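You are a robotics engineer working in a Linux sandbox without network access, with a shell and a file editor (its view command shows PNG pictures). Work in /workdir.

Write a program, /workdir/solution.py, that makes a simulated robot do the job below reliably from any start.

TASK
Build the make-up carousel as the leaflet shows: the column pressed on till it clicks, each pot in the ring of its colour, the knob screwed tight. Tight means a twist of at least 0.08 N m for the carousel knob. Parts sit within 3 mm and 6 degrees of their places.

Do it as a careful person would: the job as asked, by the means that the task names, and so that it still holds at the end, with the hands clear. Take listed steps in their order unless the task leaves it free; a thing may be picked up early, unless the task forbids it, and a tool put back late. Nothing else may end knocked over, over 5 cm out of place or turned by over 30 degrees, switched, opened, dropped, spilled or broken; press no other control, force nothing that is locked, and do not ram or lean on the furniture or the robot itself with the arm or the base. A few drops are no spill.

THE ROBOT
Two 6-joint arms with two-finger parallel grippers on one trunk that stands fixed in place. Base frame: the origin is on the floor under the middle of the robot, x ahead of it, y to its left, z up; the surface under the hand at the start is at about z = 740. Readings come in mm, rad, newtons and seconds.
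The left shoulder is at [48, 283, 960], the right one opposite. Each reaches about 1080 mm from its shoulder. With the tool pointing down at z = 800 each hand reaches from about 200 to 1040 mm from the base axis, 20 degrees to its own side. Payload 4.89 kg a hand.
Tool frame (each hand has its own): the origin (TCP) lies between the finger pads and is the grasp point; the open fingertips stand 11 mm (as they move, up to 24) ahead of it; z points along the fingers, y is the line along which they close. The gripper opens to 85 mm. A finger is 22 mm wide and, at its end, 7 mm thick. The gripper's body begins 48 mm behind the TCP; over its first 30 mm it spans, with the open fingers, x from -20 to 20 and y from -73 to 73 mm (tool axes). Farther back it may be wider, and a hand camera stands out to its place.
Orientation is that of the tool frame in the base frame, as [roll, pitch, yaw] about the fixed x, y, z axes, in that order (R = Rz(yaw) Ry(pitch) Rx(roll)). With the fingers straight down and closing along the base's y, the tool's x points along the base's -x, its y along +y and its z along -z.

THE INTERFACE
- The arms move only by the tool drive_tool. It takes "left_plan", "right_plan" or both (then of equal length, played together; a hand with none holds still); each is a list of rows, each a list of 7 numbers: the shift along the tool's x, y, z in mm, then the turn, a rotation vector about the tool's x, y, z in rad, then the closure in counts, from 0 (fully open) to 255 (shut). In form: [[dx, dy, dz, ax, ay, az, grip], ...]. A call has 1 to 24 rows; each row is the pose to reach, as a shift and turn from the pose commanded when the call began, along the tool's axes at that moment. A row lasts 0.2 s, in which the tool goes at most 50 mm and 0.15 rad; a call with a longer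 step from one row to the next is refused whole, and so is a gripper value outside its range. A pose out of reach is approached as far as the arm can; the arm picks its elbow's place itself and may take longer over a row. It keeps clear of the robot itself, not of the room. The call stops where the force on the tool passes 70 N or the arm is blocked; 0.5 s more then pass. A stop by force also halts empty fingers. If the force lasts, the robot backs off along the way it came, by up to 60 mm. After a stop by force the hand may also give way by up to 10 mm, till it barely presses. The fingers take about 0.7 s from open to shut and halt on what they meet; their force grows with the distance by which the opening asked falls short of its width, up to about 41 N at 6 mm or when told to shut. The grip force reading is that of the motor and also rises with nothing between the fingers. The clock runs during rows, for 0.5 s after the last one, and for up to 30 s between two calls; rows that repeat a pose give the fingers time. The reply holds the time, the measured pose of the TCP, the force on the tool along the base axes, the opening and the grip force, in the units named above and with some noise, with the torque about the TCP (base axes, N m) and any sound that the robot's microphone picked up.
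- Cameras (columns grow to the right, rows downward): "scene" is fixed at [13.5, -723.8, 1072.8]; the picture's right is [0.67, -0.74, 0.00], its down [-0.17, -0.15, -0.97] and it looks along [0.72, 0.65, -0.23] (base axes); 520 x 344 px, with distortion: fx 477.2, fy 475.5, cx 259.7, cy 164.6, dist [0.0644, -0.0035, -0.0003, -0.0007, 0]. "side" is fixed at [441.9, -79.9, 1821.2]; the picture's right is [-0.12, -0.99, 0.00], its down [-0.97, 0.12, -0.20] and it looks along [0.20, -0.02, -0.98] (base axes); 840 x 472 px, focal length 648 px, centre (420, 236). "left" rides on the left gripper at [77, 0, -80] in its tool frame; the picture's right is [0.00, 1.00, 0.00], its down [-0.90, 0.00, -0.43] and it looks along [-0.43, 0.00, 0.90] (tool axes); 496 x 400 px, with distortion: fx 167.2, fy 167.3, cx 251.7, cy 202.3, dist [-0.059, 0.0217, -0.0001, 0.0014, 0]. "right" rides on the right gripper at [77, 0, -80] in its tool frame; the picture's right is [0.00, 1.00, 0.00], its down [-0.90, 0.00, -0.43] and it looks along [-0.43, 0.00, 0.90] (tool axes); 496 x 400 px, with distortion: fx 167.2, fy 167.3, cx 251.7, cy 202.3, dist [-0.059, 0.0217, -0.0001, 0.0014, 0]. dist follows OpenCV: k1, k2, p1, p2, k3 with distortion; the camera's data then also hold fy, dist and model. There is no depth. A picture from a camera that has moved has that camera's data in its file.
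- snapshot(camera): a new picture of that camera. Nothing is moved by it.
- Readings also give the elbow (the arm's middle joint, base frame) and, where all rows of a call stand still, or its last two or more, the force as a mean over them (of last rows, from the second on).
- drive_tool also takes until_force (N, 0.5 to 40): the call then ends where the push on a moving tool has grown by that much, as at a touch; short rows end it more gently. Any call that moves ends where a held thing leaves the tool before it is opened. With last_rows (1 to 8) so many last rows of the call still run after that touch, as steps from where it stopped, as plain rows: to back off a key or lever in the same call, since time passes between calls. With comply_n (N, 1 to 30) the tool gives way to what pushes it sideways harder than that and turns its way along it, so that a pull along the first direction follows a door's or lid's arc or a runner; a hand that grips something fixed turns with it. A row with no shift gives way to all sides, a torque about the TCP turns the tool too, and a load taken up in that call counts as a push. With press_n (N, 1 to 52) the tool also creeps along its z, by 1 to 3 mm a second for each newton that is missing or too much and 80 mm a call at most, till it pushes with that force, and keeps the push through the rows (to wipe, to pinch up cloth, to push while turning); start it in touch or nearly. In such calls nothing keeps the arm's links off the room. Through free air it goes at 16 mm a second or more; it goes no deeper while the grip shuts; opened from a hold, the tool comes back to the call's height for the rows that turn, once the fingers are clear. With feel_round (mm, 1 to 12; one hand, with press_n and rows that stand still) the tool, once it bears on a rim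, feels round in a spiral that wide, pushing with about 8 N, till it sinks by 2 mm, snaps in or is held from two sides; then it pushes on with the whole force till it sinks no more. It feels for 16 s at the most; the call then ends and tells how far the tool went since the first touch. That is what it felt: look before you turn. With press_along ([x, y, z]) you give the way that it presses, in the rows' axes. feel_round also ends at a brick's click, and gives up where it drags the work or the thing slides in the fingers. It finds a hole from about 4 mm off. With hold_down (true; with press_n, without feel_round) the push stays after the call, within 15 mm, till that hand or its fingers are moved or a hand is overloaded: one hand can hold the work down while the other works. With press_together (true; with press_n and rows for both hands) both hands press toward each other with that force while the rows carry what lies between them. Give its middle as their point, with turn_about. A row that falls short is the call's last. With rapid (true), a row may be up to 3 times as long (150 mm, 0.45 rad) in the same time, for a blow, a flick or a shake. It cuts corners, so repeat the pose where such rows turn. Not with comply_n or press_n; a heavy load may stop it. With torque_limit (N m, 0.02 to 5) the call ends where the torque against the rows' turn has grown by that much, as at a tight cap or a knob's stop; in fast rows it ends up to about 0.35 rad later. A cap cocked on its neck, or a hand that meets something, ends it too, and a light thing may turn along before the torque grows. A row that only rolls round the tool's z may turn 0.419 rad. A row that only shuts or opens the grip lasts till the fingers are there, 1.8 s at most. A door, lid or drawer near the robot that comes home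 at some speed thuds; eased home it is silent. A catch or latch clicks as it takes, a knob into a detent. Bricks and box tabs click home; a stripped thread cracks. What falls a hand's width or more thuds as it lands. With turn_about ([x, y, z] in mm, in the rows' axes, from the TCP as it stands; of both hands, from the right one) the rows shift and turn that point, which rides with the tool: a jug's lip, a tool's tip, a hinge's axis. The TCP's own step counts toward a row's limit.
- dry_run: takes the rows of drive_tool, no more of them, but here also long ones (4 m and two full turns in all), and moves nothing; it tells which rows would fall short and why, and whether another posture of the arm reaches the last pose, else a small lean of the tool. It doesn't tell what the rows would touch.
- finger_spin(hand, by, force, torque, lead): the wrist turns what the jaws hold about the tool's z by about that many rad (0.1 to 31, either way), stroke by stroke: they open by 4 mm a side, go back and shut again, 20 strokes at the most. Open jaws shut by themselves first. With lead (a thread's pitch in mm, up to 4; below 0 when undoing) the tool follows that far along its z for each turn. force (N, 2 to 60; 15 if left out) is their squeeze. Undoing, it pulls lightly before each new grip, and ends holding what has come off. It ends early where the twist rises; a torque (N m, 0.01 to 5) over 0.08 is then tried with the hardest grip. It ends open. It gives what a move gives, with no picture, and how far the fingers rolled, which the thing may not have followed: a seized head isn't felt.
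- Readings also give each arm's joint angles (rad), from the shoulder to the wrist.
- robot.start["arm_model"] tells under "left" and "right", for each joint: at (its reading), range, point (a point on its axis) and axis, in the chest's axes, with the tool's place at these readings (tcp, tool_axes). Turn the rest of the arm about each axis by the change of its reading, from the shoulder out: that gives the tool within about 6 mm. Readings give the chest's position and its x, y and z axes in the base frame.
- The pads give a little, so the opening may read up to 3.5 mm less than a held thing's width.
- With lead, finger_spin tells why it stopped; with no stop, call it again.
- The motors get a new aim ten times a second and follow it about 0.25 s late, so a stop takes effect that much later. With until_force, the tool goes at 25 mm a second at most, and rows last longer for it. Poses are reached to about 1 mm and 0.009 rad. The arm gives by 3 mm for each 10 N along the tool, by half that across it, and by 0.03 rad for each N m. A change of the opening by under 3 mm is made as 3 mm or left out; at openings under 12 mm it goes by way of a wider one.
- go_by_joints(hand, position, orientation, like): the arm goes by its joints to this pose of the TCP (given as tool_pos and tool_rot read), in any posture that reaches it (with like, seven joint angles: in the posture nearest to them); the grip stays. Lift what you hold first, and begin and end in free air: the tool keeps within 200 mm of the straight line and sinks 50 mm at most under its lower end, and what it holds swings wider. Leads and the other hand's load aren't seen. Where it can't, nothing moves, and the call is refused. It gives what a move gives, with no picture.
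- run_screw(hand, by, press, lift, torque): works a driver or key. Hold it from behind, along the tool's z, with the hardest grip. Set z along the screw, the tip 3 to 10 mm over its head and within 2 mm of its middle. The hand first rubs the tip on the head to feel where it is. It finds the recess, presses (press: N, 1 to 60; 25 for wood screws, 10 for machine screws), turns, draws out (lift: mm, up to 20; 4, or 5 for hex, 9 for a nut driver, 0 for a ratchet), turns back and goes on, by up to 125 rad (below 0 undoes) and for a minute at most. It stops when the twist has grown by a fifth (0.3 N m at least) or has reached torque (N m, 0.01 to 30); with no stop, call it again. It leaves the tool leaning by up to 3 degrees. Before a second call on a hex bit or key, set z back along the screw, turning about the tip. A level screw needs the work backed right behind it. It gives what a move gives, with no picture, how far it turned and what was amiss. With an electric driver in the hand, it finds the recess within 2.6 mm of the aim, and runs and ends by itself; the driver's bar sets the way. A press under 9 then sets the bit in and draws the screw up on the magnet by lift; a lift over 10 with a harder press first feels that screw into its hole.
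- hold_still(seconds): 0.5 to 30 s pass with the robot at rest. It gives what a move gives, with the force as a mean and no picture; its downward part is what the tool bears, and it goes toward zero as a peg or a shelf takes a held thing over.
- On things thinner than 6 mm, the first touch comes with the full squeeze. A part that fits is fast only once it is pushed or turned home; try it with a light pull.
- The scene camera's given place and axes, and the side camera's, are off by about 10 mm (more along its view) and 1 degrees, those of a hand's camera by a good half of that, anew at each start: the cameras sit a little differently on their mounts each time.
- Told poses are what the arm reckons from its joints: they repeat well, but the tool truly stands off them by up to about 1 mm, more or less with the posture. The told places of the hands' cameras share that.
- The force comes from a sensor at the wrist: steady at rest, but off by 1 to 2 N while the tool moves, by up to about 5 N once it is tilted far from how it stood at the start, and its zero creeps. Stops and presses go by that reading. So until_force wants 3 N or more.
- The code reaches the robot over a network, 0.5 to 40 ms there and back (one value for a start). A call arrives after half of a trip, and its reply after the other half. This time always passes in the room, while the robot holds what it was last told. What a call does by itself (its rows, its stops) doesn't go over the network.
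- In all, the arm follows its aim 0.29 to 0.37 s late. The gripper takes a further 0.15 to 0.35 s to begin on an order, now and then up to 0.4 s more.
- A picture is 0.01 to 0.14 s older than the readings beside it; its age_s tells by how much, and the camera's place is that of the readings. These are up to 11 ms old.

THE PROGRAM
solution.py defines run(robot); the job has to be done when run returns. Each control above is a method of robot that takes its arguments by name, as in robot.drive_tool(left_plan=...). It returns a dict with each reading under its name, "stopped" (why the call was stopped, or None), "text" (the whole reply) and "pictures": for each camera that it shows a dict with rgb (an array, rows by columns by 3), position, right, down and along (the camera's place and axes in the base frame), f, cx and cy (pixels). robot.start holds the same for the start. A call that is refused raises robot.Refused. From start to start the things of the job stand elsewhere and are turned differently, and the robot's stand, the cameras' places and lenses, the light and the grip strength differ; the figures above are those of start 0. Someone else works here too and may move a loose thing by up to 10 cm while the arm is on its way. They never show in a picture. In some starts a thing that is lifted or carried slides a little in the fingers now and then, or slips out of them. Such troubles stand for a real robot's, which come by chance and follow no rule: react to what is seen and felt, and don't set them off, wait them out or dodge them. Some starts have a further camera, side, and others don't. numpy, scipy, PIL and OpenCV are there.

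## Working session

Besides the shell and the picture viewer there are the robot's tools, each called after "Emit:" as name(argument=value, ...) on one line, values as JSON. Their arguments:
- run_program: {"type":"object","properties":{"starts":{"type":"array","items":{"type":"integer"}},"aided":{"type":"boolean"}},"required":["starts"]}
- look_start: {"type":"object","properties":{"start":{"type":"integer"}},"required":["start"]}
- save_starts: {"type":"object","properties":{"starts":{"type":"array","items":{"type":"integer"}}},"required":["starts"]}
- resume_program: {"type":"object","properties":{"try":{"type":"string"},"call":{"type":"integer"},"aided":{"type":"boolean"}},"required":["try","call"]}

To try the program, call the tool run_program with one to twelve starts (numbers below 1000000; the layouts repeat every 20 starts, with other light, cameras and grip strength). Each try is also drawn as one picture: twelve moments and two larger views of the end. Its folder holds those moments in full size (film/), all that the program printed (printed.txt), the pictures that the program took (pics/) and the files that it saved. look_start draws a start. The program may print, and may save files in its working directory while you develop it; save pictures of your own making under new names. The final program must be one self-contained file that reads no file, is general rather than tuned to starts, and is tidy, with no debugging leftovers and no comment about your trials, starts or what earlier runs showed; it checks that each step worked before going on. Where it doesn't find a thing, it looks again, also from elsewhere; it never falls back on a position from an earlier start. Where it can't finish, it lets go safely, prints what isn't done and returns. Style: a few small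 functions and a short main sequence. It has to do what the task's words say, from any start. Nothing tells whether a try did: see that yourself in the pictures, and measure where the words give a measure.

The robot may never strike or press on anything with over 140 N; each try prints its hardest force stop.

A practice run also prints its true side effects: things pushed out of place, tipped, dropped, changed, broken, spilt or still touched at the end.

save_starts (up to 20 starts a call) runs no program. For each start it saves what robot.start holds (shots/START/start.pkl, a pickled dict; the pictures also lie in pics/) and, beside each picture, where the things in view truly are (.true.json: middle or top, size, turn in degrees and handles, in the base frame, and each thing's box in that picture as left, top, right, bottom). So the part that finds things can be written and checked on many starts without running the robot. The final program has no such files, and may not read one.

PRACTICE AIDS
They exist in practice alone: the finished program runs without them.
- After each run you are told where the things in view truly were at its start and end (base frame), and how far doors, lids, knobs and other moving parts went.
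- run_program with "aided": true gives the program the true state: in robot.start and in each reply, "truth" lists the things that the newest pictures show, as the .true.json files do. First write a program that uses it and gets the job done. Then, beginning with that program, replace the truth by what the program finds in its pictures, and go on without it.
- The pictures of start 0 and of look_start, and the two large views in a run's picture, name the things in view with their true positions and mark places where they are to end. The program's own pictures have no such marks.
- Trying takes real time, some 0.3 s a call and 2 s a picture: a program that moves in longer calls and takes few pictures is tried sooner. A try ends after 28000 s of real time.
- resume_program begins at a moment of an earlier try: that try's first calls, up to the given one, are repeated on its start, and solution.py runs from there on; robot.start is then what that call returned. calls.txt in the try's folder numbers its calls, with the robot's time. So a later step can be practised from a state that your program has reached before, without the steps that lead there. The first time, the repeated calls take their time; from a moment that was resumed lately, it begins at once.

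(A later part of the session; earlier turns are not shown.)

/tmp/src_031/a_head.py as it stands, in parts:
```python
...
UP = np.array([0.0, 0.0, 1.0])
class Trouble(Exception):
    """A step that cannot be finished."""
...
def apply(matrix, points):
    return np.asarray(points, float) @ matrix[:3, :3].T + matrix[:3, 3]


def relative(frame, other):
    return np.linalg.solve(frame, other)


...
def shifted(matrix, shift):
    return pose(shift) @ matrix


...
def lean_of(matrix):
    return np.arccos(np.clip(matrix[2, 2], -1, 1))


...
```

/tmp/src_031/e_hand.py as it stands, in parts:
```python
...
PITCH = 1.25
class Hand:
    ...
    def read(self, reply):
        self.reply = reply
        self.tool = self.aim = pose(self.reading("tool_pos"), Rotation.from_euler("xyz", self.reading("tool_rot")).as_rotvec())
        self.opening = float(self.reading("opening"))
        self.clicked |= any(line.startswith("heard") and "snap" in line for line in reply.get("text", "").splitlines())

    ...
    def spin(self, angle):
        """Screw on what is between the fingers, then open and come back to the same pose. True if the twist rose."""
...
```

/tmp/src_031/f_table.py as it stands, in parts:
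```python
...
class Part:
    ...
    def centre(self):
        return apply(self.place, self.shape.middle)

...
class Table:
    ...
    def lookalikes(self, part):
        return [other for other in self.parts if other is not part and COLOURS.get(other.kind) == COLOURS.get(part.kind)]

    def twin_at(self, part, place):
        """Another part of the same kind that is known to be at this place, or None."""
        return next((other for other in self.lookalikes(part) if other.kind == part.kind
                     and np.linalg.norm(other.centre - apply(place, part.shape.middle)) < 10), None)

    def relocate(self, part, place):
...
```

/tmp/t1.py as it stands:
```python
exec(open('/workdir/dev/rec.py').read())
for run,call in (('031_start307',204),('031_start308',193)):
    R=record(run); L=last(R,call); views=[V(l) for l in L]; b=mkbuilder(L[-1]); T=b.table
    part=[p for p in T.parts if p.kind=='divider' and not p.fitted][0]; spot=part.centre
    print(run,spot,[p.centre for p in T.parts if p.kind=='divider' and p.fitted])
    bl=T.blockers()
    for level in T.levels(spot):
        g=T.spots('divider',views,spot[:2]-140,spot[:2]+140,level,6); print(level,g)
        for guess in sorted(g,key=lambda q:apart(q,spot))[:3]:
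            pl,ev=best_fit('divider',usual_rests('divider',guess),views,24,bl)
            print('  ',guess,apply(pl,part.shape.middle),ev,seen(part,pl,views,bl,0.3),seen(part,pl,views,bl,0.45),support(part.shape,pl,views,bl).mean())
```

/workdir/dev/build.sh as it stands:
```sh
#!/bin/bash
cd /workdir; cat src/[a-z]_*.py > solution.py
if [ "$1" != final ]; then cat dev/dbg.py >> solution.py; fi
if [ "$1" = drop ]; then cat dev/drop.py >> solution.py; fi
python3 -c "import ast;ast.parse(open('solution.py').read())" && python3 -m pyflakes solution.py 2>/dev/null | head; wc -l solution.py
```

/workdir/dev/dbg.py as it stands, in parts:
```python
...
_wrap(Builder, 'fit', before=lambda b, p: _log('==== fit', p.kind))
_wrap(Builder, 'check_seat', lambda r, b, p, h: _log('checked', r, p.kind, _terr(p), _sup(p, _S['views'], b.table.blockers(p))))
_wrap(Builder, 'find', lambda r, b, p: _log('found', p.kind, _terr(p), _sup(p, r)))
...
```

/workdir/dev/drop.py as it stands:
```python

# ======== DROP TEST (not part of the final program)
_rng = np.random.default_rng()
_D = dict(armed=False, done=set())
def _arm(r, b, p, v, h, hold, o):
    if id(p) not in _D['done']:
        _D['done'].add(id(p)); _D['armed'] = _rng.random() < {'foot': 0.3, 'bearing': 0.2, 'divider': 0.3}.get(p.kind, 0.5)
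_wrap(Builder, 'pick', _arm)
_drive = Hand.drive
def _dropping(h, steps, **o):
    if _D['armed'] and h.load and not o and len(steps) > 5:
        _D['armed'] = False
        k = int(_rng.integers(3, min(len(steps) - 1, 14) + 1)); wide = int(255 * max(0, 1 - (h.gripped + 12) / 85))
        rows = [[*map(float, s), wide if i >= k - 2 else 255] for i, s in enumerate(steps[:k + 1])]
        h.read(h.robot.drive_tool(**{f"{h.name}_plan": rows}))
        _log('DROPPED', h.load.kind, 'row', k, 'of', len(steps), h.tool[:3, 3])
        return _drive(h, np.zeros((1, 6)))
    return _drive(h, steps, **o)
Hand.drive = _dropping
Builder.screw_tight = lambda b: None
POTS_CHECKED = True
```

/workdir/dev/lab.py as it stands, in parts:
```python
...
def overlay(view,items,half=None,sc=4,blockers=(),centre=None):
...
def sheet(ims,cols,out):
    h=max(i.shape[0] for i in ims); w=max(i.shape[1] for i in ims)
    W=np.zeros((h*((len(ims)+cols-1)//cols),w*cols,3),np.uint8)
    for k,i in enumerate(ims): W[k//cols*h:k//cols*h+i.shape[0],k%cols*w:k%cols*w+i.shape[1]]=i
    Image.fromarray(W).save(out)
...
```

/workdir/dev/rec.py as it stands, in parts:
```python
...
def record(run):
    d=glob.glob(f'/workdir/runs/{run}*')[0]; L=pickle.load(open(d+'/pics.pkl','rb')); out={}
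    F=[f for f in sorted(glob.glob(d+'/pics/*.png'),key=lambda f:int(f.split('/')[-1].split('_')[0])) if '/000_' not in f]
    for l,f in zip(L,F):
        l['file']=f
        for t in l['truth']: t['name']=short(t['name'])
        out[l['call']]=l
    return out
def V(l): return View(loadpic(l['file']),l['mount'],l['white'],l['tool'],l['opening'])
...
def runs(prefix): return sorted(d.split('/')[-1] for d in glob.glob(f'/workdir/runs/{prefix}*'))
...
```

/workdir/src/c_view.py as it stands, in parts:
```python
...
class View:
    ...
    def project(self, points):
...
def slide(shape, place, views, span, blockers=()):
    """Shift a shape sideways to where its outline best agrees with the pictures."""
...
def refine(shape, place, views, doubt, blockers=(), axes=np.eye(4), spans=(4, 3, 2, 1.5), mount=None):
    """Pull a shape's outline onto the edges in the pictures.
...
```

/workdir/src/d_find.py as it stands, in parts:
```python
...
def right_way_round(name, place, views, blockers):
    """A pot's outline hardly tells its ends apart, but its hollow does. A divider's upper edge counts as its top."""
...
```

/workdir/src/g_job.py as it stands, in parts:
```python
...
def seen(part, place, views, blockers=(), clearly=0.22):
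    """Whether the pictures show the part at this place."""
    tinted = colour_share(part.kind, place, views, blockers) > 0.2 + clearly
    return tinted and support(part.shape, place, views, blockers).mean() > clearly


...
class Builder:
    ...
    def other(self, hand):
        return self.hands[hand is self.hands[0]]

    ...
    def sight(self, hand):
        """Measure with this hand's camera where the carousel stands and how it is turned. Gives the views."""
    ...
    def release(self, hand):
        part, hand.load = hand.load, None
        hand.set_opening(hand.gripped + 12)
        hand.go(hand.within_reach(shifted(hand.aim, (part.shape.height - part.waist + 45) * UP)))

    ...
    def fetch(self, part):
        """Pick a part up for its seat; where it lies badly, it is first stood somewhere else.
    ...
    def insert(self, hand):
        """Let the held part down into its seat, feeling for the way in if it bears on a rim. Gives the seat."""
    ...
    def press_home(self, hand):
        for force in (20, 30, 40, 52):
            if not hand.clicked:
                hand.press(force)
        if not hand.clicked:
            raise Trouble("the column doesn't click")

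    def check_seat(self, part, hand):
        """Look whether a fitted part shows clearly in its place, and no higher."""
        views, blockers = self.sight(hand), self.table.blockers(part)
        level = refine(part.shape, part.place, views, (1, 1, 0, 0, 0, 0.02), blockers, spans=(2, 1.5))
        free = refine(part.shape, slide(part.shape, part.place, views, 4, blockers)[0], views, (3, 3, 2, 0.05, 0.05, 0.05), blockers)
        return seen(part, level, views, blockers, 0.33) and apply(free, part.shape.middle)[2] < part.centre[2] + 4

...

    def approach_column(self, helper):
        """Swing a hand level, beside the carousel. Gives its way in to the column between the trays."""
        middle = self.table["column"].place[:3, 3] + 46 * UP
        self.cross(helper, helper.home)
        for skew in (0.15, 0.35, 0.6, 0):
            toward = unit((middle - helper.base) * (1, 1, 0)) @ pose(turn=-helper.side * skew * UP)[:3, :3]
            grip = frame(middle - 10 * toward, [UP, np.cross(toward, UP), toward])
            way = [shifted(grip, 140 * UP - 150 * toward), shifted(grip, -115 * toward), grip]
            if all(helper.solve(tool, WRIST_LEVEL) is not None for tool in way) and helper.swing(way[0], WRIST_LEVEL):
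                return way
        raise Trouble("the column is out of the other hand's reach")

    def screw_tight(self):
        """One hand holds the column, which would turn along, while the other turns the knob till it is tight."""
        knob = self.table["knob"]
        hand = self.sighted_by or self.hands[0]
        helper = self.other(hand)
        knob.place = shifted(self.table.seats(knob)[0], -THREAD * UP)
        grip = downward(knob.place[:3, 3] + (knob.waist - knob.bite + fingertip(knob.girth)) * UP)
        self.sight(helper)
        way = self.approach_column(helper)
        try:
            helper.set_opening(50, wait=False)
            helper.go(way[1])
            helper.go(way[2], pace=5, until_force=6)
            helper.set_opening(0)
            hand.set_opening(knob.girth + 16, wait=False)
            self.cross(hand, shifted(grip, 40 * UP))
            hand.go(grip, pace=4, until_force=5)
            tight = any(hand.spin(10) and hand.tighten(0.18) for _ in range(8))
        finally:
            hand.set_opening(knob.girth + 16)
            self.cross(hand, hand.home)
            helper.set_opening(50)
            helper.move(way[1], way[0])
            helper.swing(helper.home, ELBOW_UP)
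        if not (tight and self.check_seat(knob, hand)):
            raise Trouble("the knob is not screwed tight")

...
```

```bash
cd /workdir; python3 - <<'E'
f='src/g_job.py'; s=open(f).read()
a=s.index('    def check_seat(self'); b=s.index('    def approach_column')
s=s[:a]+'''    def sits_right(self, part, hand):
        """Look whether a fitted part shows clearly in its place, the right way up and no higher."""
        views, blockers, shape = self.sight(hand), self.table.blockers(part), part.shape
        near = refine(shape, part.place, views, (1, 1, 1, 0.01, 0.01, 0.02), blockers, spans=(2, 2, 1.5))
        free = refine(shape, slide(shape, part.place, views, 4, blockers)[0], views, (3, 3, 2, 0.05, 0.05, 0.05), blockers)
        return (seen(part, near, views, blockers, 0.33) and lean_of(right_way_round(part.kind, near, views, blockers)) < 0.1
                and apply(free, shape.middle)[2] < part.centre[2] + 4)

    def fit(self, part):
        """Put a part in its place, unless a close look shows it there already."""
        hand = self.fetch(part)
        if hand:
            part.place = self.insert(hand)
            if part.kind == "column":
                self.press_home(hand)
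            if part.kind == "knob":
                hand.spin(2 * np.pi)
                part.place = shifted(part.place, -PITCH * UP)
            self.release(hand)
        part.fitted, part.checked, part.fallen = True, hand is None, False

    def check(self, part):
        """A part that doesn't sit right counts as loose again; for the column its click is proof enough."""
        part.checked = self.sits_right(part, self.sighted_by or self.hands[0]) or part.kind == "column"
        if not part.checked:
            part.fitted, part.fallen = False, True
            raise Trouble(f"the {part.kind} doesn't sit right")

    def fit_all(self, *kinds):
        """Fit and check the parts of these kinds. One that keeps giving trouble waits for the others."""
        while due := [part for part in self.table.parts if part.kind in kinds and not part.checked]:
            part = min(due, key=lambda part: (not part.fitted, part.tries // 2))
            if part.fitted:
                self.check(part)
            else:
                self.fit(part)

'''+s[b:]
s=s.replace('self.check_seat(knob, hand)','self.sits_right(knob, hand)')
open(f,'w').write(s)
s=open('dev/dbg.py').read().replace("'check_seat'","'sits_right'"); open('dev/dbg.py','w').write(s)
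E
python3 /tmp/t1.py; cat dev/mkresume.py dev/x_rest.py; (time python3 dev/t_rec.py 024 025 026 027 028 029 030 031) 2>&1 | tail -70
```

```text
031_start307 [ 744.01 -106.72  771.  ] [array([640.66, -78.41, 805.  ]), array([538.9 , -48.75, 805.  ]), array([604.61, -12.7 , 805.  ])]
745.0 [array([ 746.36, -106.71,  745.  ]), array([605.29,  21.13, 745.  ]), array([666.26, -97.1 , 745.  ]), array([609.26, -78.72, 745.  ]), array([665.01, -59.72, 745.  ]), array([ 709.01, -107.22,  745.  ])]
   [ 746.36 -106.71  745.  ] [ 744.57 -106.91  771.98] 113.72974999291242 True True 0.5656905144466637
   [ 709.01 -107.22  745.  ] [ 734.16 -106.73  771.95] 87.97640812797133 True True 0.45500408153035166
   [666.26 -97.1  745.  ] [643.55 -84.69 769.79] 0.0 False False 0.20573879682906715
031_start308 [738.97  14.67 771.  ] [array([520.44,  49.91, 805.  ]), array([625.56,  63.55, 805.  ]), array([579.82,   4.17, 805.  ])]
745.0 [array([740.19,  15.45, 745.  ]), array([629.01,  91.94, 745.  ]), array([703.97,  14.17, 745.  ])]
   [740.19  15.45 745.  ] [739.24  15.55 770.99] 157.91032023063622 True True 0.6658121540726732
   [703.97  14.17 745.  ] [727.12  15.99 771.02] 95.26104035643924 True True 0.47611895755489636
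   [629.01  91.94 745.  ] [637.66  63.86 745.9 ] 0.0 False False 0.3330035355807259
# usage: mkresume.py run call script.py  -> solution.py that rebuilds the Builder's state at that call and runs the script's go(b)
import sys,pickle,base64,glob,subprocess,numpy as np
run,call,script=sys.argv[1],int(sys.argv[2]),sys.argv[3]
L=pickle.load(open(glob.glob(f'/workdir/runs/{run}*')[0]+'/pics.pkl','rb'))
after=[l for l in L if l['call']>call] or L[-1:]
l=after[0] if len(sys.argv)<5 else [l for l in L if l['call']<=call][-1]
st=dict(parts=[(k,p.tolist(),f) for k,p,f in l['parts']],fallen=l['fallen'],board=[np.array(x).tolist() for x in l['board']],rings={k:float(v) for k,v in l['rings'].items()},
        cams={h:[[x for x in L if x['hand']==h][-1][k].tolist() for k in ('mount','white')] for h in ('left','right')},
        model=pickle.load(open('/workdir/shots/0/start.pkl','rb'))['arm_model'])
subprocess.run(['dev/build.sh'],cwd='/workdir')
open('/workdir/solution.py','a').write(f'''
_STATE={st!r}
{open(script).read()}
def _run(robot):
    robot.start=dict(robot.start); robot.start.setdefault('arm_model',_STATE['model'])
    b=Builder(robot); _S['calls']={call}
    for h in b.hands: h.mount[:],h.white[:]=_STATE['cams'][h.name]
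    T=b.table=Table.__new__(Table); T.parts=[]; T.rings=_STATE['rings']
    for (k,p,f),fa in zip(_STATE['parts'],_STATE['fallen']):
        q=Part(k,np.array(p)); q.fitted=q.checked=f; q.fallen=fa; T.parts.append(q)
    T.board,T.half,T.holders=map(np.array,_STATE['board']); T.survey_board()
    go(b)
''')
def go(b):
    kinds=next(k for k in [["bearing"], ["large tray"], ["divider"], ["column"], ["small tray"], POTS, ["knob"]] if any(p.kind in k and not p.checked for p in b.table.parts))
    print(kinds, b.keep_trying(b.fit_all, *kinds))
start206 264 divider at [601.  27. 749.] err 1.4 lean 85 90   34s
start300 172 divider at [593. -33. 807.] err 1001.6 lean 2 0  SEAT 26s
start300 186 divider at [790. -85. 771.] err 1107.3 lean 0 0 twin  20s
start300 214 divider at [592. -33. 806.] err 1000.8 lean 0 0  SEAT 38s
start300 228 divider at [803. -84. 771.] err 1116.6 lean 0 0   19s
start301 84 bearing at [558.  91. 755.] err 943.1 lean 0 0   13s
start301 103 bearing at [556.  91. 755.] err 942.0 lean 0 0   13s
start301 122 bearing at [558.  91. 755.] err 943.0 lean 0 0   13s
start301 165 large tray at [725. 221. 771.] err 1081.4 lean 0 0   12s
start301 236 divider at [788.  12. 771.] err 1102.7 lean 7 0   22s
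start301 445 purple NONE, nearest truth 999
start301 477 purple at [647. -44. 917.] err 1123.0 lean 180 0   39s
start303 154 divider at [ 790. -234.  771.] err 1128.2 lean 0 0   21s
start303 239 divider at [ 792. -135.  771.] err 1113.8 lean 0 0   16s
start306 109 large tray at [590. -89. 801.] err 999.1 lean 0 0  SEAT 13s
start309 252 column at [560. 163. 817.] err 1004.0 lean 0 0   25s

real	5m34.818s
user	6m10.173s
sys	0m5.724s
```

```bash
cd /workdir; python3 - <<'E'
def sub(f,a,b):
    s=open(f).read(); assert s.count(a)==1,(f,a,s.count(a)); open(f,'w').write(s.replace(a,b))
sub('src/f_table.py','''        return next((other for other in self.lookalikes(part) if other.kind == part.kind
                     and np.linalg.norm(other.centre - apply(place, part.shape.middle)) < 10), None)
''','''        for other in self.lookalikes(part):
            offset = apply(relative(other.place, place), part.shape.middle) - part.shape.middle
            if other.kind == part.kind and np.linalg.norm(offset / (22, 10, 14)) < 1:
                return other
        return None
''')
E
sed -n '408,413p' runs/031_start301/calls.txt | cut -c1-150; grep -a -n "" runs/031_start301/log.txt | sed -n '/\[ 405/,/\[ 416/p' | cut -c1-150; python3 dev/mkresume.py 031_start301 409 dev/x_rest.py; ls runs | tail -3
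```

```text
408 759.4 s drive_tool
409 760.7 s drive_tool
410 762.2 s drive_tool
411 765.8 s drive_tool
412 765.8 s snapshot
413 767.8 s drive_tool
102:[ 405  750.3] picked right purple at [ 660.7 -460.2  757.3] lean 89.5 open 33.1 steep 29 F [-2.   1.8 -0.4]
103:[ 408  759.4] lowered gap 1.2 goal [ 671.  -482.5  740. ] off [ 0.6 -0. ] F [-1.   1.   1.1]
104:[ 416  769.8] found purple at [ 670.4 -481.5  764. ] lean 0.0 [0.47, 0.38, 0.48]
1587 solution.py
031_start307
031_start308
031_start309
```

Emit:
resume_program(try="runs/031_start301", call=410)

```text
start 301: the program ran to its end; ended at 929 s after 86 calls; force stops 0; side effects: none; picture: runs/032_start301/film.png
truly, at the start (base frame, mm): carousel foot middle [606.0, -62.0, 774.0], turned 81.0 degrees; bearing ring middle [560.0, 90.0, 755.0], turned -90.0 degrees; large carousel tray middle [726.0, 218.0, 771.0], turned 60.0 degrees; tray divider middle [790.0, 12.0, 771.0], turned 0.0 degrees; tray divider middle [790.0, -36.0, 771.0], turned 0.0 degrees; tray divider middle [790.0, -84.0, 771.0], turned 0.0 degrees; tray divider middle [790.0, -132.0, 771.0], turned 0.0 degrees; small carousel tray middle [670.0, -301.0, 773.0], turned -7.0 degrees; teal brush pot middle [537.0, -245.0, 765.0], turned -70.0 degrees; purple brush pot middle [661.0, -462.0, 757.0], turned 7.0 degrees; yellow brush pot middle [475.0, -434.0, 760.0], turned 86.0 degrees; carousel column middle [560.0, 165.0, 817.0], turned -90.0 degrees; carousel knob middle [389.0, 224.0, 755.0], turned -31.0 degrees; carousel parts board middle [675.0, -60.0, 750.0], turned -90.0 degrees
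truly, at the end (base frame, mm): carousel foot middle [606.0, -62.0, 774.0], turned 81.0 degrees; bearing ring middle [607.0, -62.0, 771.0], turned 178.0 degrees; large carousel tray middle [606.0, -61.0, 801.0], turned 60.0 degrees; tray divider middle [560.0, -35.0, 805.0], turned -29.0 degrees; tray divider middle [632.0, -15.0, 805.0], turned 60.0 degrees; tray divider middle [581.0, -106.0, 805.0], turned 61.0 degrees; tray divider middle [652.0, -87.0, 805.0], turned -30.0 degrees; small carousel tray middle [606.0, -61.0, 912.0], turned -11.0 degrees; teal brush pot middle [598.0, -103.0, 908.0], turned -6.0 degrees; purple brush pot middle [647.0, -46.0, 915.0], turned -18.0 degrees; yellow brush pot middle [572.0, -32.0, 911.0], turned 48.0 degrees; carousel column middle [606.0, -61.0, 881.0], turned -90.0 degrees; carousel knob middle [389.0, 224.0, 755.0], turned -31.0 degrees; carousel parts board middle [675.0, -60.0, 750.0], turned -90.0 degrees; carousel leaflet middle [970.0, -60.0, 873.0], turned -90.0 degrees
[495] ('yellow', 'purple', 'teal') True
```

```bash
cd /workdir; cut -c1-170 runs/032_start301/log.txt | grep -a -v -E "sighted|turned by"; cat > /tmp/ends.py <<'E'
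exec(open('/workdir/dev/rec.py').read())
ims=[]
for run in runs(sys.argv[1]):
    R=record(run)
    for l in [R[k] for k in sorted(R)[-3:]]:
        v=V(l); p=[p for k,p,f in l['parts'] if k=='small tray'][0]
        ims.append(overlay(v,[],half=90,sc=2,centre=v.project(apply(p,(0,0,30)))))
sheet(ims,3,'/workdir/v.png')
E
python3 /tmp/ends.py 032
```

```text
[ 409    0.0] ==== fit purple
[ 415  770.7] found purple at [ 670.4 -481.4  764.9] lean 179.5 [0.72, 0.59, 0.65]
[ 415  770.7] move aside purple [ 670.4 -481.4  740. ]
[ 420  785.8] picked right purple at [ 670.3 -481.5  764.8] lean 179.8 open 33.7 steep 30 F [ 0.6 -0.8 -2.4]
[ 423  794.4] lowered gap 0.4 goal [ 694.3 -480.   757. ] off [-0.2 -0.2] F [-0.3  0.9  2.2]
[ 431  805.4] found purple at [ 669.3 -482.7  757.2] lean 90.8 [0.65, 0.61, 0.6]
[ 431  805.4] move aside purple [ 669.3 -482.7  740. ]
[ 436  817.6] picked right purple at [ 669.2 -482.8  757.5] lean 90.2 open 32.8 steep 30 F [ 0.5 -1.2 -2. ]
[ 439  825.8] lowered gap 0.6 goal [ 669.3 -482.7  740. ] off [ 0.6 -0.6] F [-0.2  0.3  1.2]
[ 447  836.2] found purple at [ 668.4 -481.9  764. ] lean 0.0 [0.65, 0.74, 0.66]
[ 459  863.3] picked right purple at [ 668.4 -482.2  764. ] lean 0.0 open 33.7 steep 0 F [ 0.   0.2 -0.5]
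[ 464  876.9] lowered gap 0.6 goal [646.9 -44.5 891. ] off [0.4 0. ] F [-0.1 -0.1  0.3]
[ 472  885.7] checked True purple at [646.5 -43.5 915. ] lean 0.0 [0.4, 0.58, 0.21]
[ 472  885.7] ==== fit teal
[ 478  894.5] found teal at [ 536.4 -242.7  765. ] lean 0.0 [0.64, 0.78, 0.71]
[ 483  907.9] picked right teal at [ 536.4 -242.9  765. ] lean 0.0 open 49.1 steep 0 F [-0.3  0.1 -0.5]
[ 487  919.1] lowered gap -0.2 goal [ 597.3 -101.9  891. ] off [-0.1 -0.4] F [-0.5 -0.7 -0.3]
[ 495  929.0] checked True teal at [ 596.9 -101.7  908. ] lean 0.0 [0.43, 0.51, 0.55]
[ 495  929.0] PRINT ('yellow', 'purple', 'teal') True
[ 495  929.0] END real 955 s cpu 24 {'drive_tool': 163, 'snapshot': 12}
```

View /workdir/v.png

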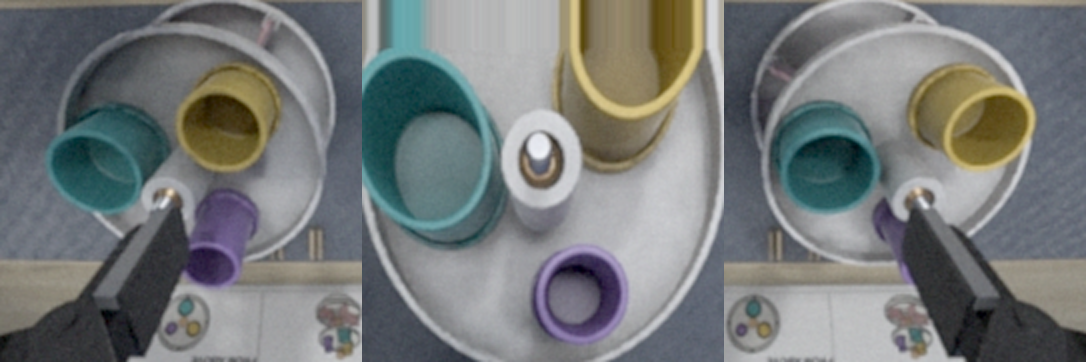

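```bash
cd /workdir; dev/build.sh
```

```text
1587 solution.py
```

Emit:
run_program(starts=[310,311,312,313,314,315,316,317,318,319])

```text
start 310: the program ran to its end; ended at 1052 s after 473 calls; force stops 0; side effects: none; picture: runs/033_start310/film.png
truly, at the start (base frame, mm): carousel foot middle [682.0, -60.0, 774.0], turned -89.0 degrees; bearing ring middle [678.0, -180.0, 755.0], turned -81.0 degrees; large carousel tray middle [758.0, 253.0, 771.0], turned 117.0 degrees; tray divider middle [836.0, 14.0, 771.0], turned 1.0 degrees; tray divider middle [837.0, -34.0, 771.0], turned 1.0 degrees; tray divider middle [837.0, -82.0, 771.0], turned 1.0 degrees; tray divider middle [838.0, -130.0, 771.0], turned 1.0 degrees; small carousel tray middle [813.0, -306.0, 773.0], turned -171.0 degrees; teal brush pot middle [554.0, -166.0, 763.0], turned 50.0 degrees; purple brush pot middle [654.0, -259.0, 772.0], turned 151.0 degrees; yellow brush pot middle [632.0, -438.0, 764.0], turned 22.0 degrees; carousel column middle [604.0, 164.0, 817.0], turned -89.0 degrees; carousel knob middle [578.0, 216.0, 763.0], turned -4.0 degrees; carousel parts board middle [722.0, -59.0, 750.0], turned -89.0 degrees
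truly, at the end (base frame, mm): carousel foot middle [683.0, -61.0, 774.0], turned -89.0 degrees; bearing ring middle [682.0, -61.0, 771.0], turned -11.0 degrees; large carousel tray middle [683.0, -61.0, 801.0], turned 102.0 degrees; tray divider middle [632.0, -72.0, 805.0], turned 12.0 degrees; tray divider middle [672.0, -11.0, 805.0], turned -78.0 degrees; tray divider middle [694.0, -112.0, 805.0], turned -78.0 degrees; tray divider middle [734.0, -50.0, 805.0], turned 12.0 degrees; small carousel tray middle [682.0, -62.0, 912.0], turned 171.0 degrees; teal brush pot middle [689.0, -18.0, 908.0], turned -39.0 degrees; purple brush pot middle [641.0, -78.0, 915.0], turned 154.0 degrees; yellow brush pot middle [716.0, -88.0, 911.0], turned -4.0 degrees; carousel column middle [683.0, -61.0, 881.0], turned -107.0 degrees; carousel knob middle [683.0, -61.0, 954.0], turned 162.0 degrees
[105] Trouble: the large tray slipped out of the fingers.
[197] Trouble: the divider slipped out of the fingers.
[473] The carousel is built.

start 311: the program ran to its end; ended at 979 s after 457 calls; force stops 0; side effects: none; picture: runs/033_start311/film.png
truly, at the start (base frame, mm): carousel foot middle [697.0, -46.0, 774.0], turned 84.0 degrees; bearing ring middle [562.0, 25.0, 754.0], turned 138.0 degrees; large carousel tray middle [782.0, 217.0, 771.0], turned -95.0 degrees; tray divider middle [840.0, 62.0, 771.0], turned 0.0 degrees; tray divider middle [840.0, 14.0, 771.0], turned 0.0 degrees; tray divider middle [840.0, -34.0, 771.0], turned 0.0 degrees; tray divider middle [840.0, -82.0, 771.0], turned 0.0 degrees; small carousel tray middle [783.0, -326.0, 773.0], turned -61.0 degrees; teal brush pot middle [567.0, -177.0, 765.0],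 turned 162.0 degrees; purple brush pot middle [672.0, -160.0, 772.0], turned 112.0 degrees; yellow brush pot middle [465.0, -290.0, 760.0], turned -23.0 degrees; carousel column middle [610.0, 215.0, 817.0], turned -90.0 degrees; carousel knob middle [513.0, 267.0, 755.0], turned 61.0 degrees; carousel parts board middle [725.0, -10.0, 750.0], turned -90.0 degrees
truly, at the end (base frame, mm): carousel foot middle [684.0, -21.0, 774.0], turned 84.0 degrees; bearing ring middle [684.0, -21.0, 771.0], turned 141.0 degrees; large carousel tray middle [684.0, -21.0, 801.0], turned -101.0 degrees; tray divider middle [735.0, -32.0, 805.0], turned -11.0 degrees; tray divider middle [694.0, 31.0, 805.0], turned 79.0 degrees; tray divider middle [673.0, -72.0, 805.0], turned 79.0 degrees; tray divider middle [632.0, -11.0, 805.0], turned -11.0 degrees; small carousel tray middle [684.0, -21.0, 912.0], turned -68.0 degrees; teal brush pot middle [644.0, -38.0, 908.0], turned -175.0 degrees; purple brush pot middle [719.0, -48.0, 915.0], turned 15.0 degrees; yellow brush pot middle [690.0, 22.0, 911.0], turned 64.0 degrees; carousel column middle [684.0, -21.0, 881.0], turned -102.0 degrees; carousel knob middle [684.0, -21.0, 954.0], turned 53.0 degrees
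[457] The carousel is built.

start 312: the program ran to its end; ended at 1004 s after 462 calls; force stops 0; side effects: none; picture: runs/033_start312/film.png
truly, at the start (base frame, mm): carousel foot middle [615.0, -10.0, 774.0], turned 1.0 degrees; bearing ring middle [649.0, 109.0, 755.0], turned -147.0 degrees; large carousel tray middle [709.0, 293.0, 771.0], turned 0.0 degrees; tray divider middle [801.0, 34.0, 771.0], turned -1.0 degrees; tray divider middle [801.0, -14.0, 771.0], turned -1.0 degrees; tray divider middle [800.0, -62.0, 771.0], turned -1.0 degrees; tray divider middle [800.0, -110.0, 771.0], turned -1.0 degrees; small carousel tray middle [748.0, -286.0, 773.0], turned 38.0 degrees; teal brush pot middle [549.0, -197.0, 765.0], turned -136.0 degrees; purple brush pot middle [578.0, -267.0, 772.0], turned -91.0 degrees; yellow brush pot middle [583.0, -381.0, 768.0], turned 100.0 degrees; carousel column middle [573.0, 190.0, 817.0], turned -91.0 degrees; carousel knob middle [533.0, 307.0, 763.0], turned -133.0 degrees; carousel parts board middle [685.0, -36.0, 750.0], turned -91.0 degrees; carousel leaflet middle [970.0, -60.0, 873.0], turned -90.0 degrees
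truly, at the end (base frame, mm): carousel foot middle [615.0, -10.0, 774.0], turned 1.0 degrees; bearing ring middle [615.0, -10.0, 771.0], turned 137.0 degrees; large carousel tray middle [615.0, -11.0, 801.0], turned -17.0 degrees; tray divider middle [599.0, -60.0, 805.0], turned 73.0 degrees; tray divider middle [630.0, 40.0, 805.0], turned 73.0 degrees; tray divider middle [564.0, 5.0, 805.0], turned -17.0 degrees; tray divider middle [666.0, -26.0, 805.0], turned -17.0 degrees; small carousel tray middle [615.0, -10.0, 912.0], turned 22.0 degrees; teal brush pot middle [630.0, -51.0, 908.0], turned 172.0 degrees; purple brush pot middle [642.0, 24.0, 915.0], turned 20.0 degrees; yellow brush pot middle [571.0, -3.0, 911.0], turned 90.0 degrees; carousel column middle [615.0, -11.0, 881.0], turned -108.0 degrees; carousel knob middle [615.0, -11.0, 954.0], turned -144.0 degrees
[462] The carousel is built.

start 313: the program ran to its end; ended at 1046 s after 484 calls; force stops 0; side effects: none; picture: runs/033_start313/film.png
truly, at the start (base frame, mm): carousel foot middle [483.0, -65.0, 774.0], turned 120.0 degrees; bearing ring middle [510.0, 90.0, 755.0], turned -90.0 degrees; large carousel tray middle [664.0, 234.0, 771.0], turned -172.0 degrees; tray divider middle [740.0, 12.0, 771.0], turned 0.0 degrees; tray divider middle [740.0, -36.0, 771.0], turned 0.0 degrees; tray divider middle [740.0, -84.0, 771.0], turned 0.0 degrees; tray divider middle [740.0, -132.0, 771.0], turned 0.0 degrees; small carousel tray middle [709.0, -280.0, 773.0], turned -10.0 degrees; teal brush pot middle [520.0, -210.0, 765.0], turned -90.0 degrees; purple brush pot middle [563.0, -292.0, 772.0], turned -90.0 degrees; yellow brush pot middle [590.0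, -410.0, 768.0], turned 177.0 degrees; carousel column middle [510.0, 165.0, 817.0], turned -90.0 degrees; carousel knob middle [484.0, 357.0, 755.0], turned 45.0 degrees; carousel parts board middle [625.0, -60.0, 750.0], turned -90.0 degrees
truly, at the end (base frame, mm): carousel foot middle [532.0, -27.0, 774.0], turned 120.0 degrees; bearing ring middle [532.0, -28.0, 771.0], turned -166.0 degrees; large carousel tray middle [532.0, -28.0, 801.0], turned 172.0 degrees; tray divider middle [480.0, -20.0, 805.0], turned -8.0 degrees; tray divider middle [539.0, 25.0, 805.0], turned -98.0 degrees; tray divider middle [584.0, -35.0, 805.0], turned -8.0 degrees; tray divider middle [524.0, -80.0, 805.0], turned -98.0 degrees; small carousel tray middle [531.0, -28.0, 912.0], turned -22.0 degrees; teal brush pot middle [515.0, -69.0, 908.0], turned -37.0 degrees; purple brush pot middle [575.0, -22.0, 915.0], turned -81.0 degrees; yellow brush pot middle [504.0, 7.0, 911.0], turned 125.0 degrees; carousel column middle [532.0, -28.0, 881.0], turned -98.0 degrees; carousel knob middle [532.0, -28.0, 954.0], turned 38.0 degrees
[484] The carousel is built.

start 314: the program ran to its end; ended at 1646 s after 698 calls; force stops 0; side effects: none; picture: runs/033_start314/film.png
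truly, at the start (base frame, mm): carousel foot middle [569.0, -114.0, 774.0], turned -106.0 degrees; bearing ring middle [552.0, 37.0, 755.0], turned -88.0 degrees; large carousel tray middle [708.0, 164.0, 771.0], turned 5.0 degrees; tray divider middle [785.0, -32.0, 771.0], turned 2.0 degrees; tray divider middle [786.0, -80.0, 771.0], turned 2.0 degrees; tray divider middle [788.0, -128.0, 771.0], turned 2.0 degrees; tray divider middle [790.0, -176.0, 771.0], turned 2.0 degrees; small carousel tray middle [741.0, -331.0, 773.0], turned -88.0 degrees; teal brush pot middle [533.0, -281.0, 765.0], turned -94.0 degrees; purple brush pot middle [651.0, -449.0, 772.0], turned 158.0 degrees; yellow brush pot middle [509.0, -384.0, 765.0], turned 92.0 degrees; carousel column middle [549.0, 112.0, 817.0], turned -88.0 degrees; carousel knob middle [550.0, 242.0, 763.0], turned 49.0 degrees; carousel parts board middle [672.0, -108.0, 750.0], turned -88.0 degrees
truly, at the end (base frame, mm): carousel foot middle [578.0, -97.0, 774.0], turned -106.0 degrees; bearing ring middle [578.0, -97.0, 771.0], turned -164.0 degrees; large carousel tray middle [578.0, -96.0, 801.0], turned -15.0 degrees; tray divider middle [591.0, -45.0, 805.0], turned -105.0 degrees; tray divider middle [629.0, -110.0, 805.0], turned -15.0 degrees; tray divider middle [565.0, -147.0, 805.0], turned -105.0 degrees; tray divider middle [528.0, -83.0, 805.0], turned -15.0 degrees; small carousel tray middle [578.0, -97.0, 912.0], turned -40.0 degrees; teal brush pot middle [548.0, -131.0, 908.0], turned -29.0 degrees; purple brush pot middle [620.0, -106.0, 915.0], turned 57.0 degrees; yellow brush pot middle [563.0, -55.0, 911.0], turned 103.0 degrees; carousel column middle [578.0, -96.0,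 881.0], turned -103.0 degrees; carousel knob middle [578.0, -96.0, 954.0], turned 33.0 degrees
[437] Trouble: the yellow doesn't sit right.
[443] Trouble: the purple doesn't sit right.
[449] Trouble: the teal doesn't sit right.
[517] Trouble: the yellow doesn't stay upright.
[572] Trouble: there is no room to grip the teal.
[591] Trouble: there is no room to grip the teal.
[698] The carousel is built.

start 315: the program ran to its end; ended at 1073 s after 504 calls; force stops 0; side effects: none; picture: runs/033_start315/film.png
truly, at the start (base frame, mm): carousel foot middle [551.0, -24.0, 774.0], turned 67.0 degrees; bearing ring middle [560.0, 140.0, 755.0], turned -90.0 degrees; large carousel tray middle [725.0, 257.0, 771.0], turned 26.0 degrees; tray divider middle [790.0, 62.0, 771.0], turned 0.0 degrees; tray divider middle [790.0, 14.0, 771.0], turned 0.0 degrees; tray divider middle [790.0, -34.0, 771.0], turned 0.0 degrees; tray divider middle [790.0, -82.0, 771.0], turned 0.0 degrees; small carousel tray middle [758.0, -291.0, 773.0], turned -115.0 degrees; teal brush pot middle [581.0, -167.0, 765.0], turned 148.0 degrees; purple brush pot middle [570.0, -242.0, 772.0], turned -90.0 degrees; yellow brush pot middle [619.0, -323.0, 768.0], turned 177.0 degrees; carousel column middle [560.0, 215.0, 817.0], turned -90.0 degrees; carousel knob middle [454.0, 294.0, 755.0], turned -8.0 degrees; carousel parts board middle [675.0, -10.0, 750.0], turned -90.0 degrees
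truly, at the end (base frame, mm): carousel foot middle [582.0, -21.0, 774.0], turned 67.0 degrees; bearing ring middle [582.0, -22.0, 771.0], turned -153.0 degrees; large carousel tray middle [581.0, -22.0, 801.0], turned -15.0 degrees; tray divider middle [531.0, -9.0, 805.0], turned -15.0 degrees; tray divider middle [594.0, 29.0, 805.0], turned 75.0 degrees; tray divider middle [568.0, -73.0, 805.0], turned -105.0 degrees; tray divider middle [633.0, -35.0, 805.0], turned -15.0 degrees; small carousel tray middle [581.0, -22.0, 912.0], turned -125.0 degrees; teal brush pot middle [544.0, 3.0, 908.0], turned 19.0 degrees; purple brush pot middle [577.0, -65.0, 915.0], turned -108.0 degrees; yellow brush pot middle [620.0, -4.0, 911.0], turned -169.0 degrees; carousel column middle [581.0, -22.0, 881.0], turned -106.0 degrees; carousel knob middle [581.0, -22.0, 954.0], turned -14.0 degrees
[64] Trouble: the foot slipped out of the fingers.
[140] Trouble: the divider slipped out of the fingers.
[232] Trouble: the divider slipped out of the fingers.
[504] The carousel is built.

start 316: the program ran to its end; ended at 1080 s after 492 calls; force stops 0; side effects: none; picture: runs/033_start316/film.png
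truly, at the start (base frame, mm): carousel foot middle [744.0, -168.0, 774.0], turned -90.0 degrees; bearing ring middle [622.0, -199.0, 755.0], turned 100.0 degrees; large carousel tray middle [823.0, 106.0, 771.0], turned 170.0 degrees; tray divider middle [899.0, -95.0, 771.0], turned 0.0 degrees; tray divider middle [899.0, -143.0, 771.0], turned 0.0 degrees; tray divider middle [899.0, -191.0, 771.0], turned 0.0 degrees; tray divider middle [900.0, -239.0, 771.0], turned 0.0 degrees; small carousel tray middle [846.0, -392.0, 773.0], turned -90.0 degrees; teal brush pot middle [680.0, -336.0, 765.0], turned -139.0 degrees; purple brush pot middle [819.0, -517.0, 772.0], turned 41.0 degrees; yellow brush pot middle [714.0, -423.0, 768.0], turned 37.0 degrees; carousel column middle [668.0, 57.0, 817.0], turned -90.0 degrees; carousel knob middle [647.0, 110.0, 763.0], turned 150.0 degrees
truly, at the end (base frame, mm): carousel foot middle [688.0, -80.0, 774.0], turned -100.0 degrees; bearing ring middle [688.0, -80.0, 771.0], turned 102.0 degrees; large carousel tray middle [688.0, -80.0, 801.0], turned 145.0 degrees; tray divider middle [658.0, -123.0, 805.0], turned 55.0 degrees; tray divider middle [718.0, -37.0, 805.0], turned 55.0 degrees; tray divider middle [645.0, -50.0, 805.0], turned -35.0 degrees; tray divider middle [731.0, -110.0, 805.0], turned -35.0 degrees; small carousel tray middle [689.0, -80.0, 912.0], turned -92.0 degrees; teal brush pot middle [646.0, -78.0, 908.0], turned -157.0 degrees; purple brush pot middle [708.0, -118.0, 915.0], turned -8.0 degrees; yellow brush pot middle [711.0, -43.0, 911.0], turned 110.0 degrees; carousel column middle [688.0, -80.0, 881.0], turned -109.0 degrees; carousel knob middle [688.0, -80.0, 954.0],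 turned 127.0 degrees
[492] The carousel is built.

start 317: the program ran to its end; ended at 1027 s after 461 calls; force stops 0; side effects: none; picture: runs/033_start317/film.png
truly, at the start (base frame, mm): carousel foot middle [686.0, -62.0, 774.0], turned -82.0 degrees; bearing ring middle [669.0, 109.0, 755.0], turned -91.0 degrees; large carousel tray middle [845.0, 224.0, 771.0], turned -73.0 degrees; tray divider middle [899.0, 29.0, 771.0], turned -1.0 degrees; tray divider middle [898.0, -19.0, 771.0], turned -1.0 degrees; tray divider middle [898.0, -67.0, 771.0], turned -1.0 degrees; tray divider middle [897.0, -115.0, 771.0], turned -1.0 degrees; small carousel tray middle [840.0, -336.0, 773.0], turned 137.0 degrees; teal brush pot middle [614.0, -201.0, 764.0], turned -138.0 degrees; purple brush pot middle [676.0, -273.0, 772.0], turned -91.0 degrees; yellow brush pot middle [629.0, -352.0, 768.0], turned -56.0 degrees; carousel column middle [670.0, 184.0, 817.0], turned -91.0 degrees; carousel knob middle [573.0, 348.0, 755.0], turned 104.0 degrees; carousel parts board middle [783.0, -42.0, 750.0], turned -91.0 degrees
truly, at the end (base frame, mm): carousel foot middle [684.0, -62.0, 774.0], turned -82.0 degrees; bearing ring middle [684.0, -62.0, 771.0], turned -111.0 degrees; large carousel tray middle [684.0, -62.0, 801.0], turned -86.0 degrees; tray divider middle [737.0, -58.0, 805.0], turned 4.0 degrees; tray divider middle [688.0, -114.0, 805.0], turned -86.0 degrees; tray divider middle [680.0, -9.0, 805.0], turned -86.0 degrees; tray divider middle [631.0, -66.0, 805.0], turned 4.0 degrees; small carousel tray middle [683.0, -62.0, 912.0], turned 128.0 degrees; teal brush pot middle [718.0, -35.0, 908.0], turned -154.0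 degrees; purple brush pot middle [642.0, -45.0, 915.0], turned -98.0 degrees; yellow brush pot middle [690.0, -105.0, 911.0], turned -157.0 degrees; carousel column middle [684.0, -62.0, 881.0], turned -105.0 degrees; carousel knob middle [684.0, -62.0, 954.0], turned 98.0 degrees
[77] Trouble: the bearing slipped out of the fingers.
[461] The carousel is built.

start 318: the program ran to its end; ended at 936 s after 437 calls; force stops 0; side effects: none; picture: runs/033_start318/film.png
truly, at the start (base frame, mm): carousel foot middle [576.0, -68.0, 774.0], turned 46.0 degrees; bearing ring middle [529.0, 83.0, 755.0], turned -5.0 degrees; large carousel tray middle [715.0, 175.0, 771.0], turned -90.0 degrees; tray divider middle [790.0, 12.0, 771.0], turned 0.0 degrees; tray divider middle [790.0, -36.0, 771.0], turned 0.0 degrees; tray divider middle [790.0, -84.0, 771.0], turned 0.0 degrees; tray divider middle [790.0, -132.0, 771.0], turned 0.0 degrees; small carousel tray middle [735.0, -285.0, 773.0], turned -90.0 degrees; teal brush pot middle [592.0, -232.0, 765.0], turned -163.0 degrees; purple brush pot middle [546.0, -294.0, 772.0], turned 88.0 degrees; yellow brush pot middle [595.0, -442.0, 760.0], turned 109.0 degrees; carousel column middle [560.0, 165.0, 817.0], turned -90.0 degrees; carousel knob middle [575.0, 270.0, 763.0], turned -50.0 degrees; carousel parts board middle [675.0, -60.0, 750.0], turned -90.0 degrees
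truly, at the end (base frame, mm): carousel foot middle [576.0, -67.0, 774.0], turned 46.0 degrees; bearing ring middle [575.0, -67.0, 771.0], turned -49.0 degrees; large carousel tray middle [575.0, -67.0, 801.0], turned -87.0 degrees; tray divider middle [522.0, -69.0, 805.0], turned 3.0 degrees; tray divider middle [572.0, -14.0, 805.0], turned -87.0 degrees; tray divider middle [577.0, -119.0, 805.0], turned -87.0 degrees; tray divider middle [628.0, -65.0, 805.0], turned 3.0 degrees; small carousel tray middle [575.0, -67.0, 912.0], turned -7.0 degrees; teal brush pot middle [570.0, -111.0, 908.0], turned -157.0 degrees; purple brush pot middle [615.0, -49.0, 915.0], turned 62.0 degrees; yellow brush pot middle [540.0, -40.0, 911.0], turned 69.0 degrees; carousel column middle [575.0, -67.0, 881.0], turned -87.0 degrees; carousel knob middle [575.0, -67.0, 954.0], turned -52.0 degrees
[437] The carousel is built.

start 319: the program ran to its end; ended at 1164 s after 505 calls; force stops 0; side effects: none; picture: runs/033_start319/film.png
truly, at the start (base frame, mm): carousel foot middle [506.0, -107.0, 774.0], turned -11.0 degrees; bearing ring middle [559.0, 18.0, 755.0], turned 2.0 degrees; large carousel tray middle [693.0, 195.0, 771.0], turned 91.0 degrees; tray divider middle [760.0, -23.0, 771.0], turned 0.0 degrees; tray divider middle [761.0, -71.0, 771.0], turned 0.0 degrees; tray divider middle [761.0, -119.0, 771.0], turned 0.0 degrees; tray divider middle [761.0, -167.0, 771.0], turned 0.0 degrees; small carousel tray middle [693.0, -382.0, 773.0], turned -19.0 degrees; teal brush pot middle [487.0, -262.0, 765.0], turned -66.0 degrees; purple brush pot middle [541.0, -327.0, 772.0], turned -90.0 degrees; yellow brush pot middle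 [345.0, -404.0, 760.0], turned 80.0 degrees; carousel column middle [530.0, 130.0, 817.0], turned -90.0 degrees; carousel knob middle [494.0, 189.0, 763.0], turned 126.0 degrees; carousel parts board middle [646.0, -95.0, 750.0], turned -90.0 degrees; carousel leaflet middle [920.0, -110.0, 873.0], turned -90.0 degrees
truly, at the end (base frame, mm): carousel foot middle [576.0, -94.0, 774.0], turned -12.0 degrees; bearing ring middle [576.0, -94.0, 771.0], turned -76.0 degrees; large carousel tray middle [575.0, -94.0, 801.0], turned 84.0 degrees; tray divider middle [628.0, -99.0, 805.0], turned -6.0 degrees; tray divider middle [569.0, -146.0, 805.0], turned -96.0 degrees; tray divider middle [580.0, -41.0, 805.0], turned -96.0 degrees; tray divider middle [523.0, -89.0, 805.0], turned -6.0 degrees; small carousel tray middle [575.0, -94.0, 912.0], turned -23.0 degrees; teal brush pot middle [557.0, -134.0, 908.0], turned 0.0 degrees; purple brush pot middle [619.0, -89.0, 915.0], turned -69.0 degrees; yellow brush pot middle [548.0, -59.0, 911.0], turned 28.0 degrees; carousel column middle [575.0, -94.0, 881.0], turned -96.0 degrees; carousel knob middle [575.0, -94.0, 954.0], turned -59.0 degrees
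[190] Trouble: the divider slipped out of the fingers.
[505] The carousel is built.
```

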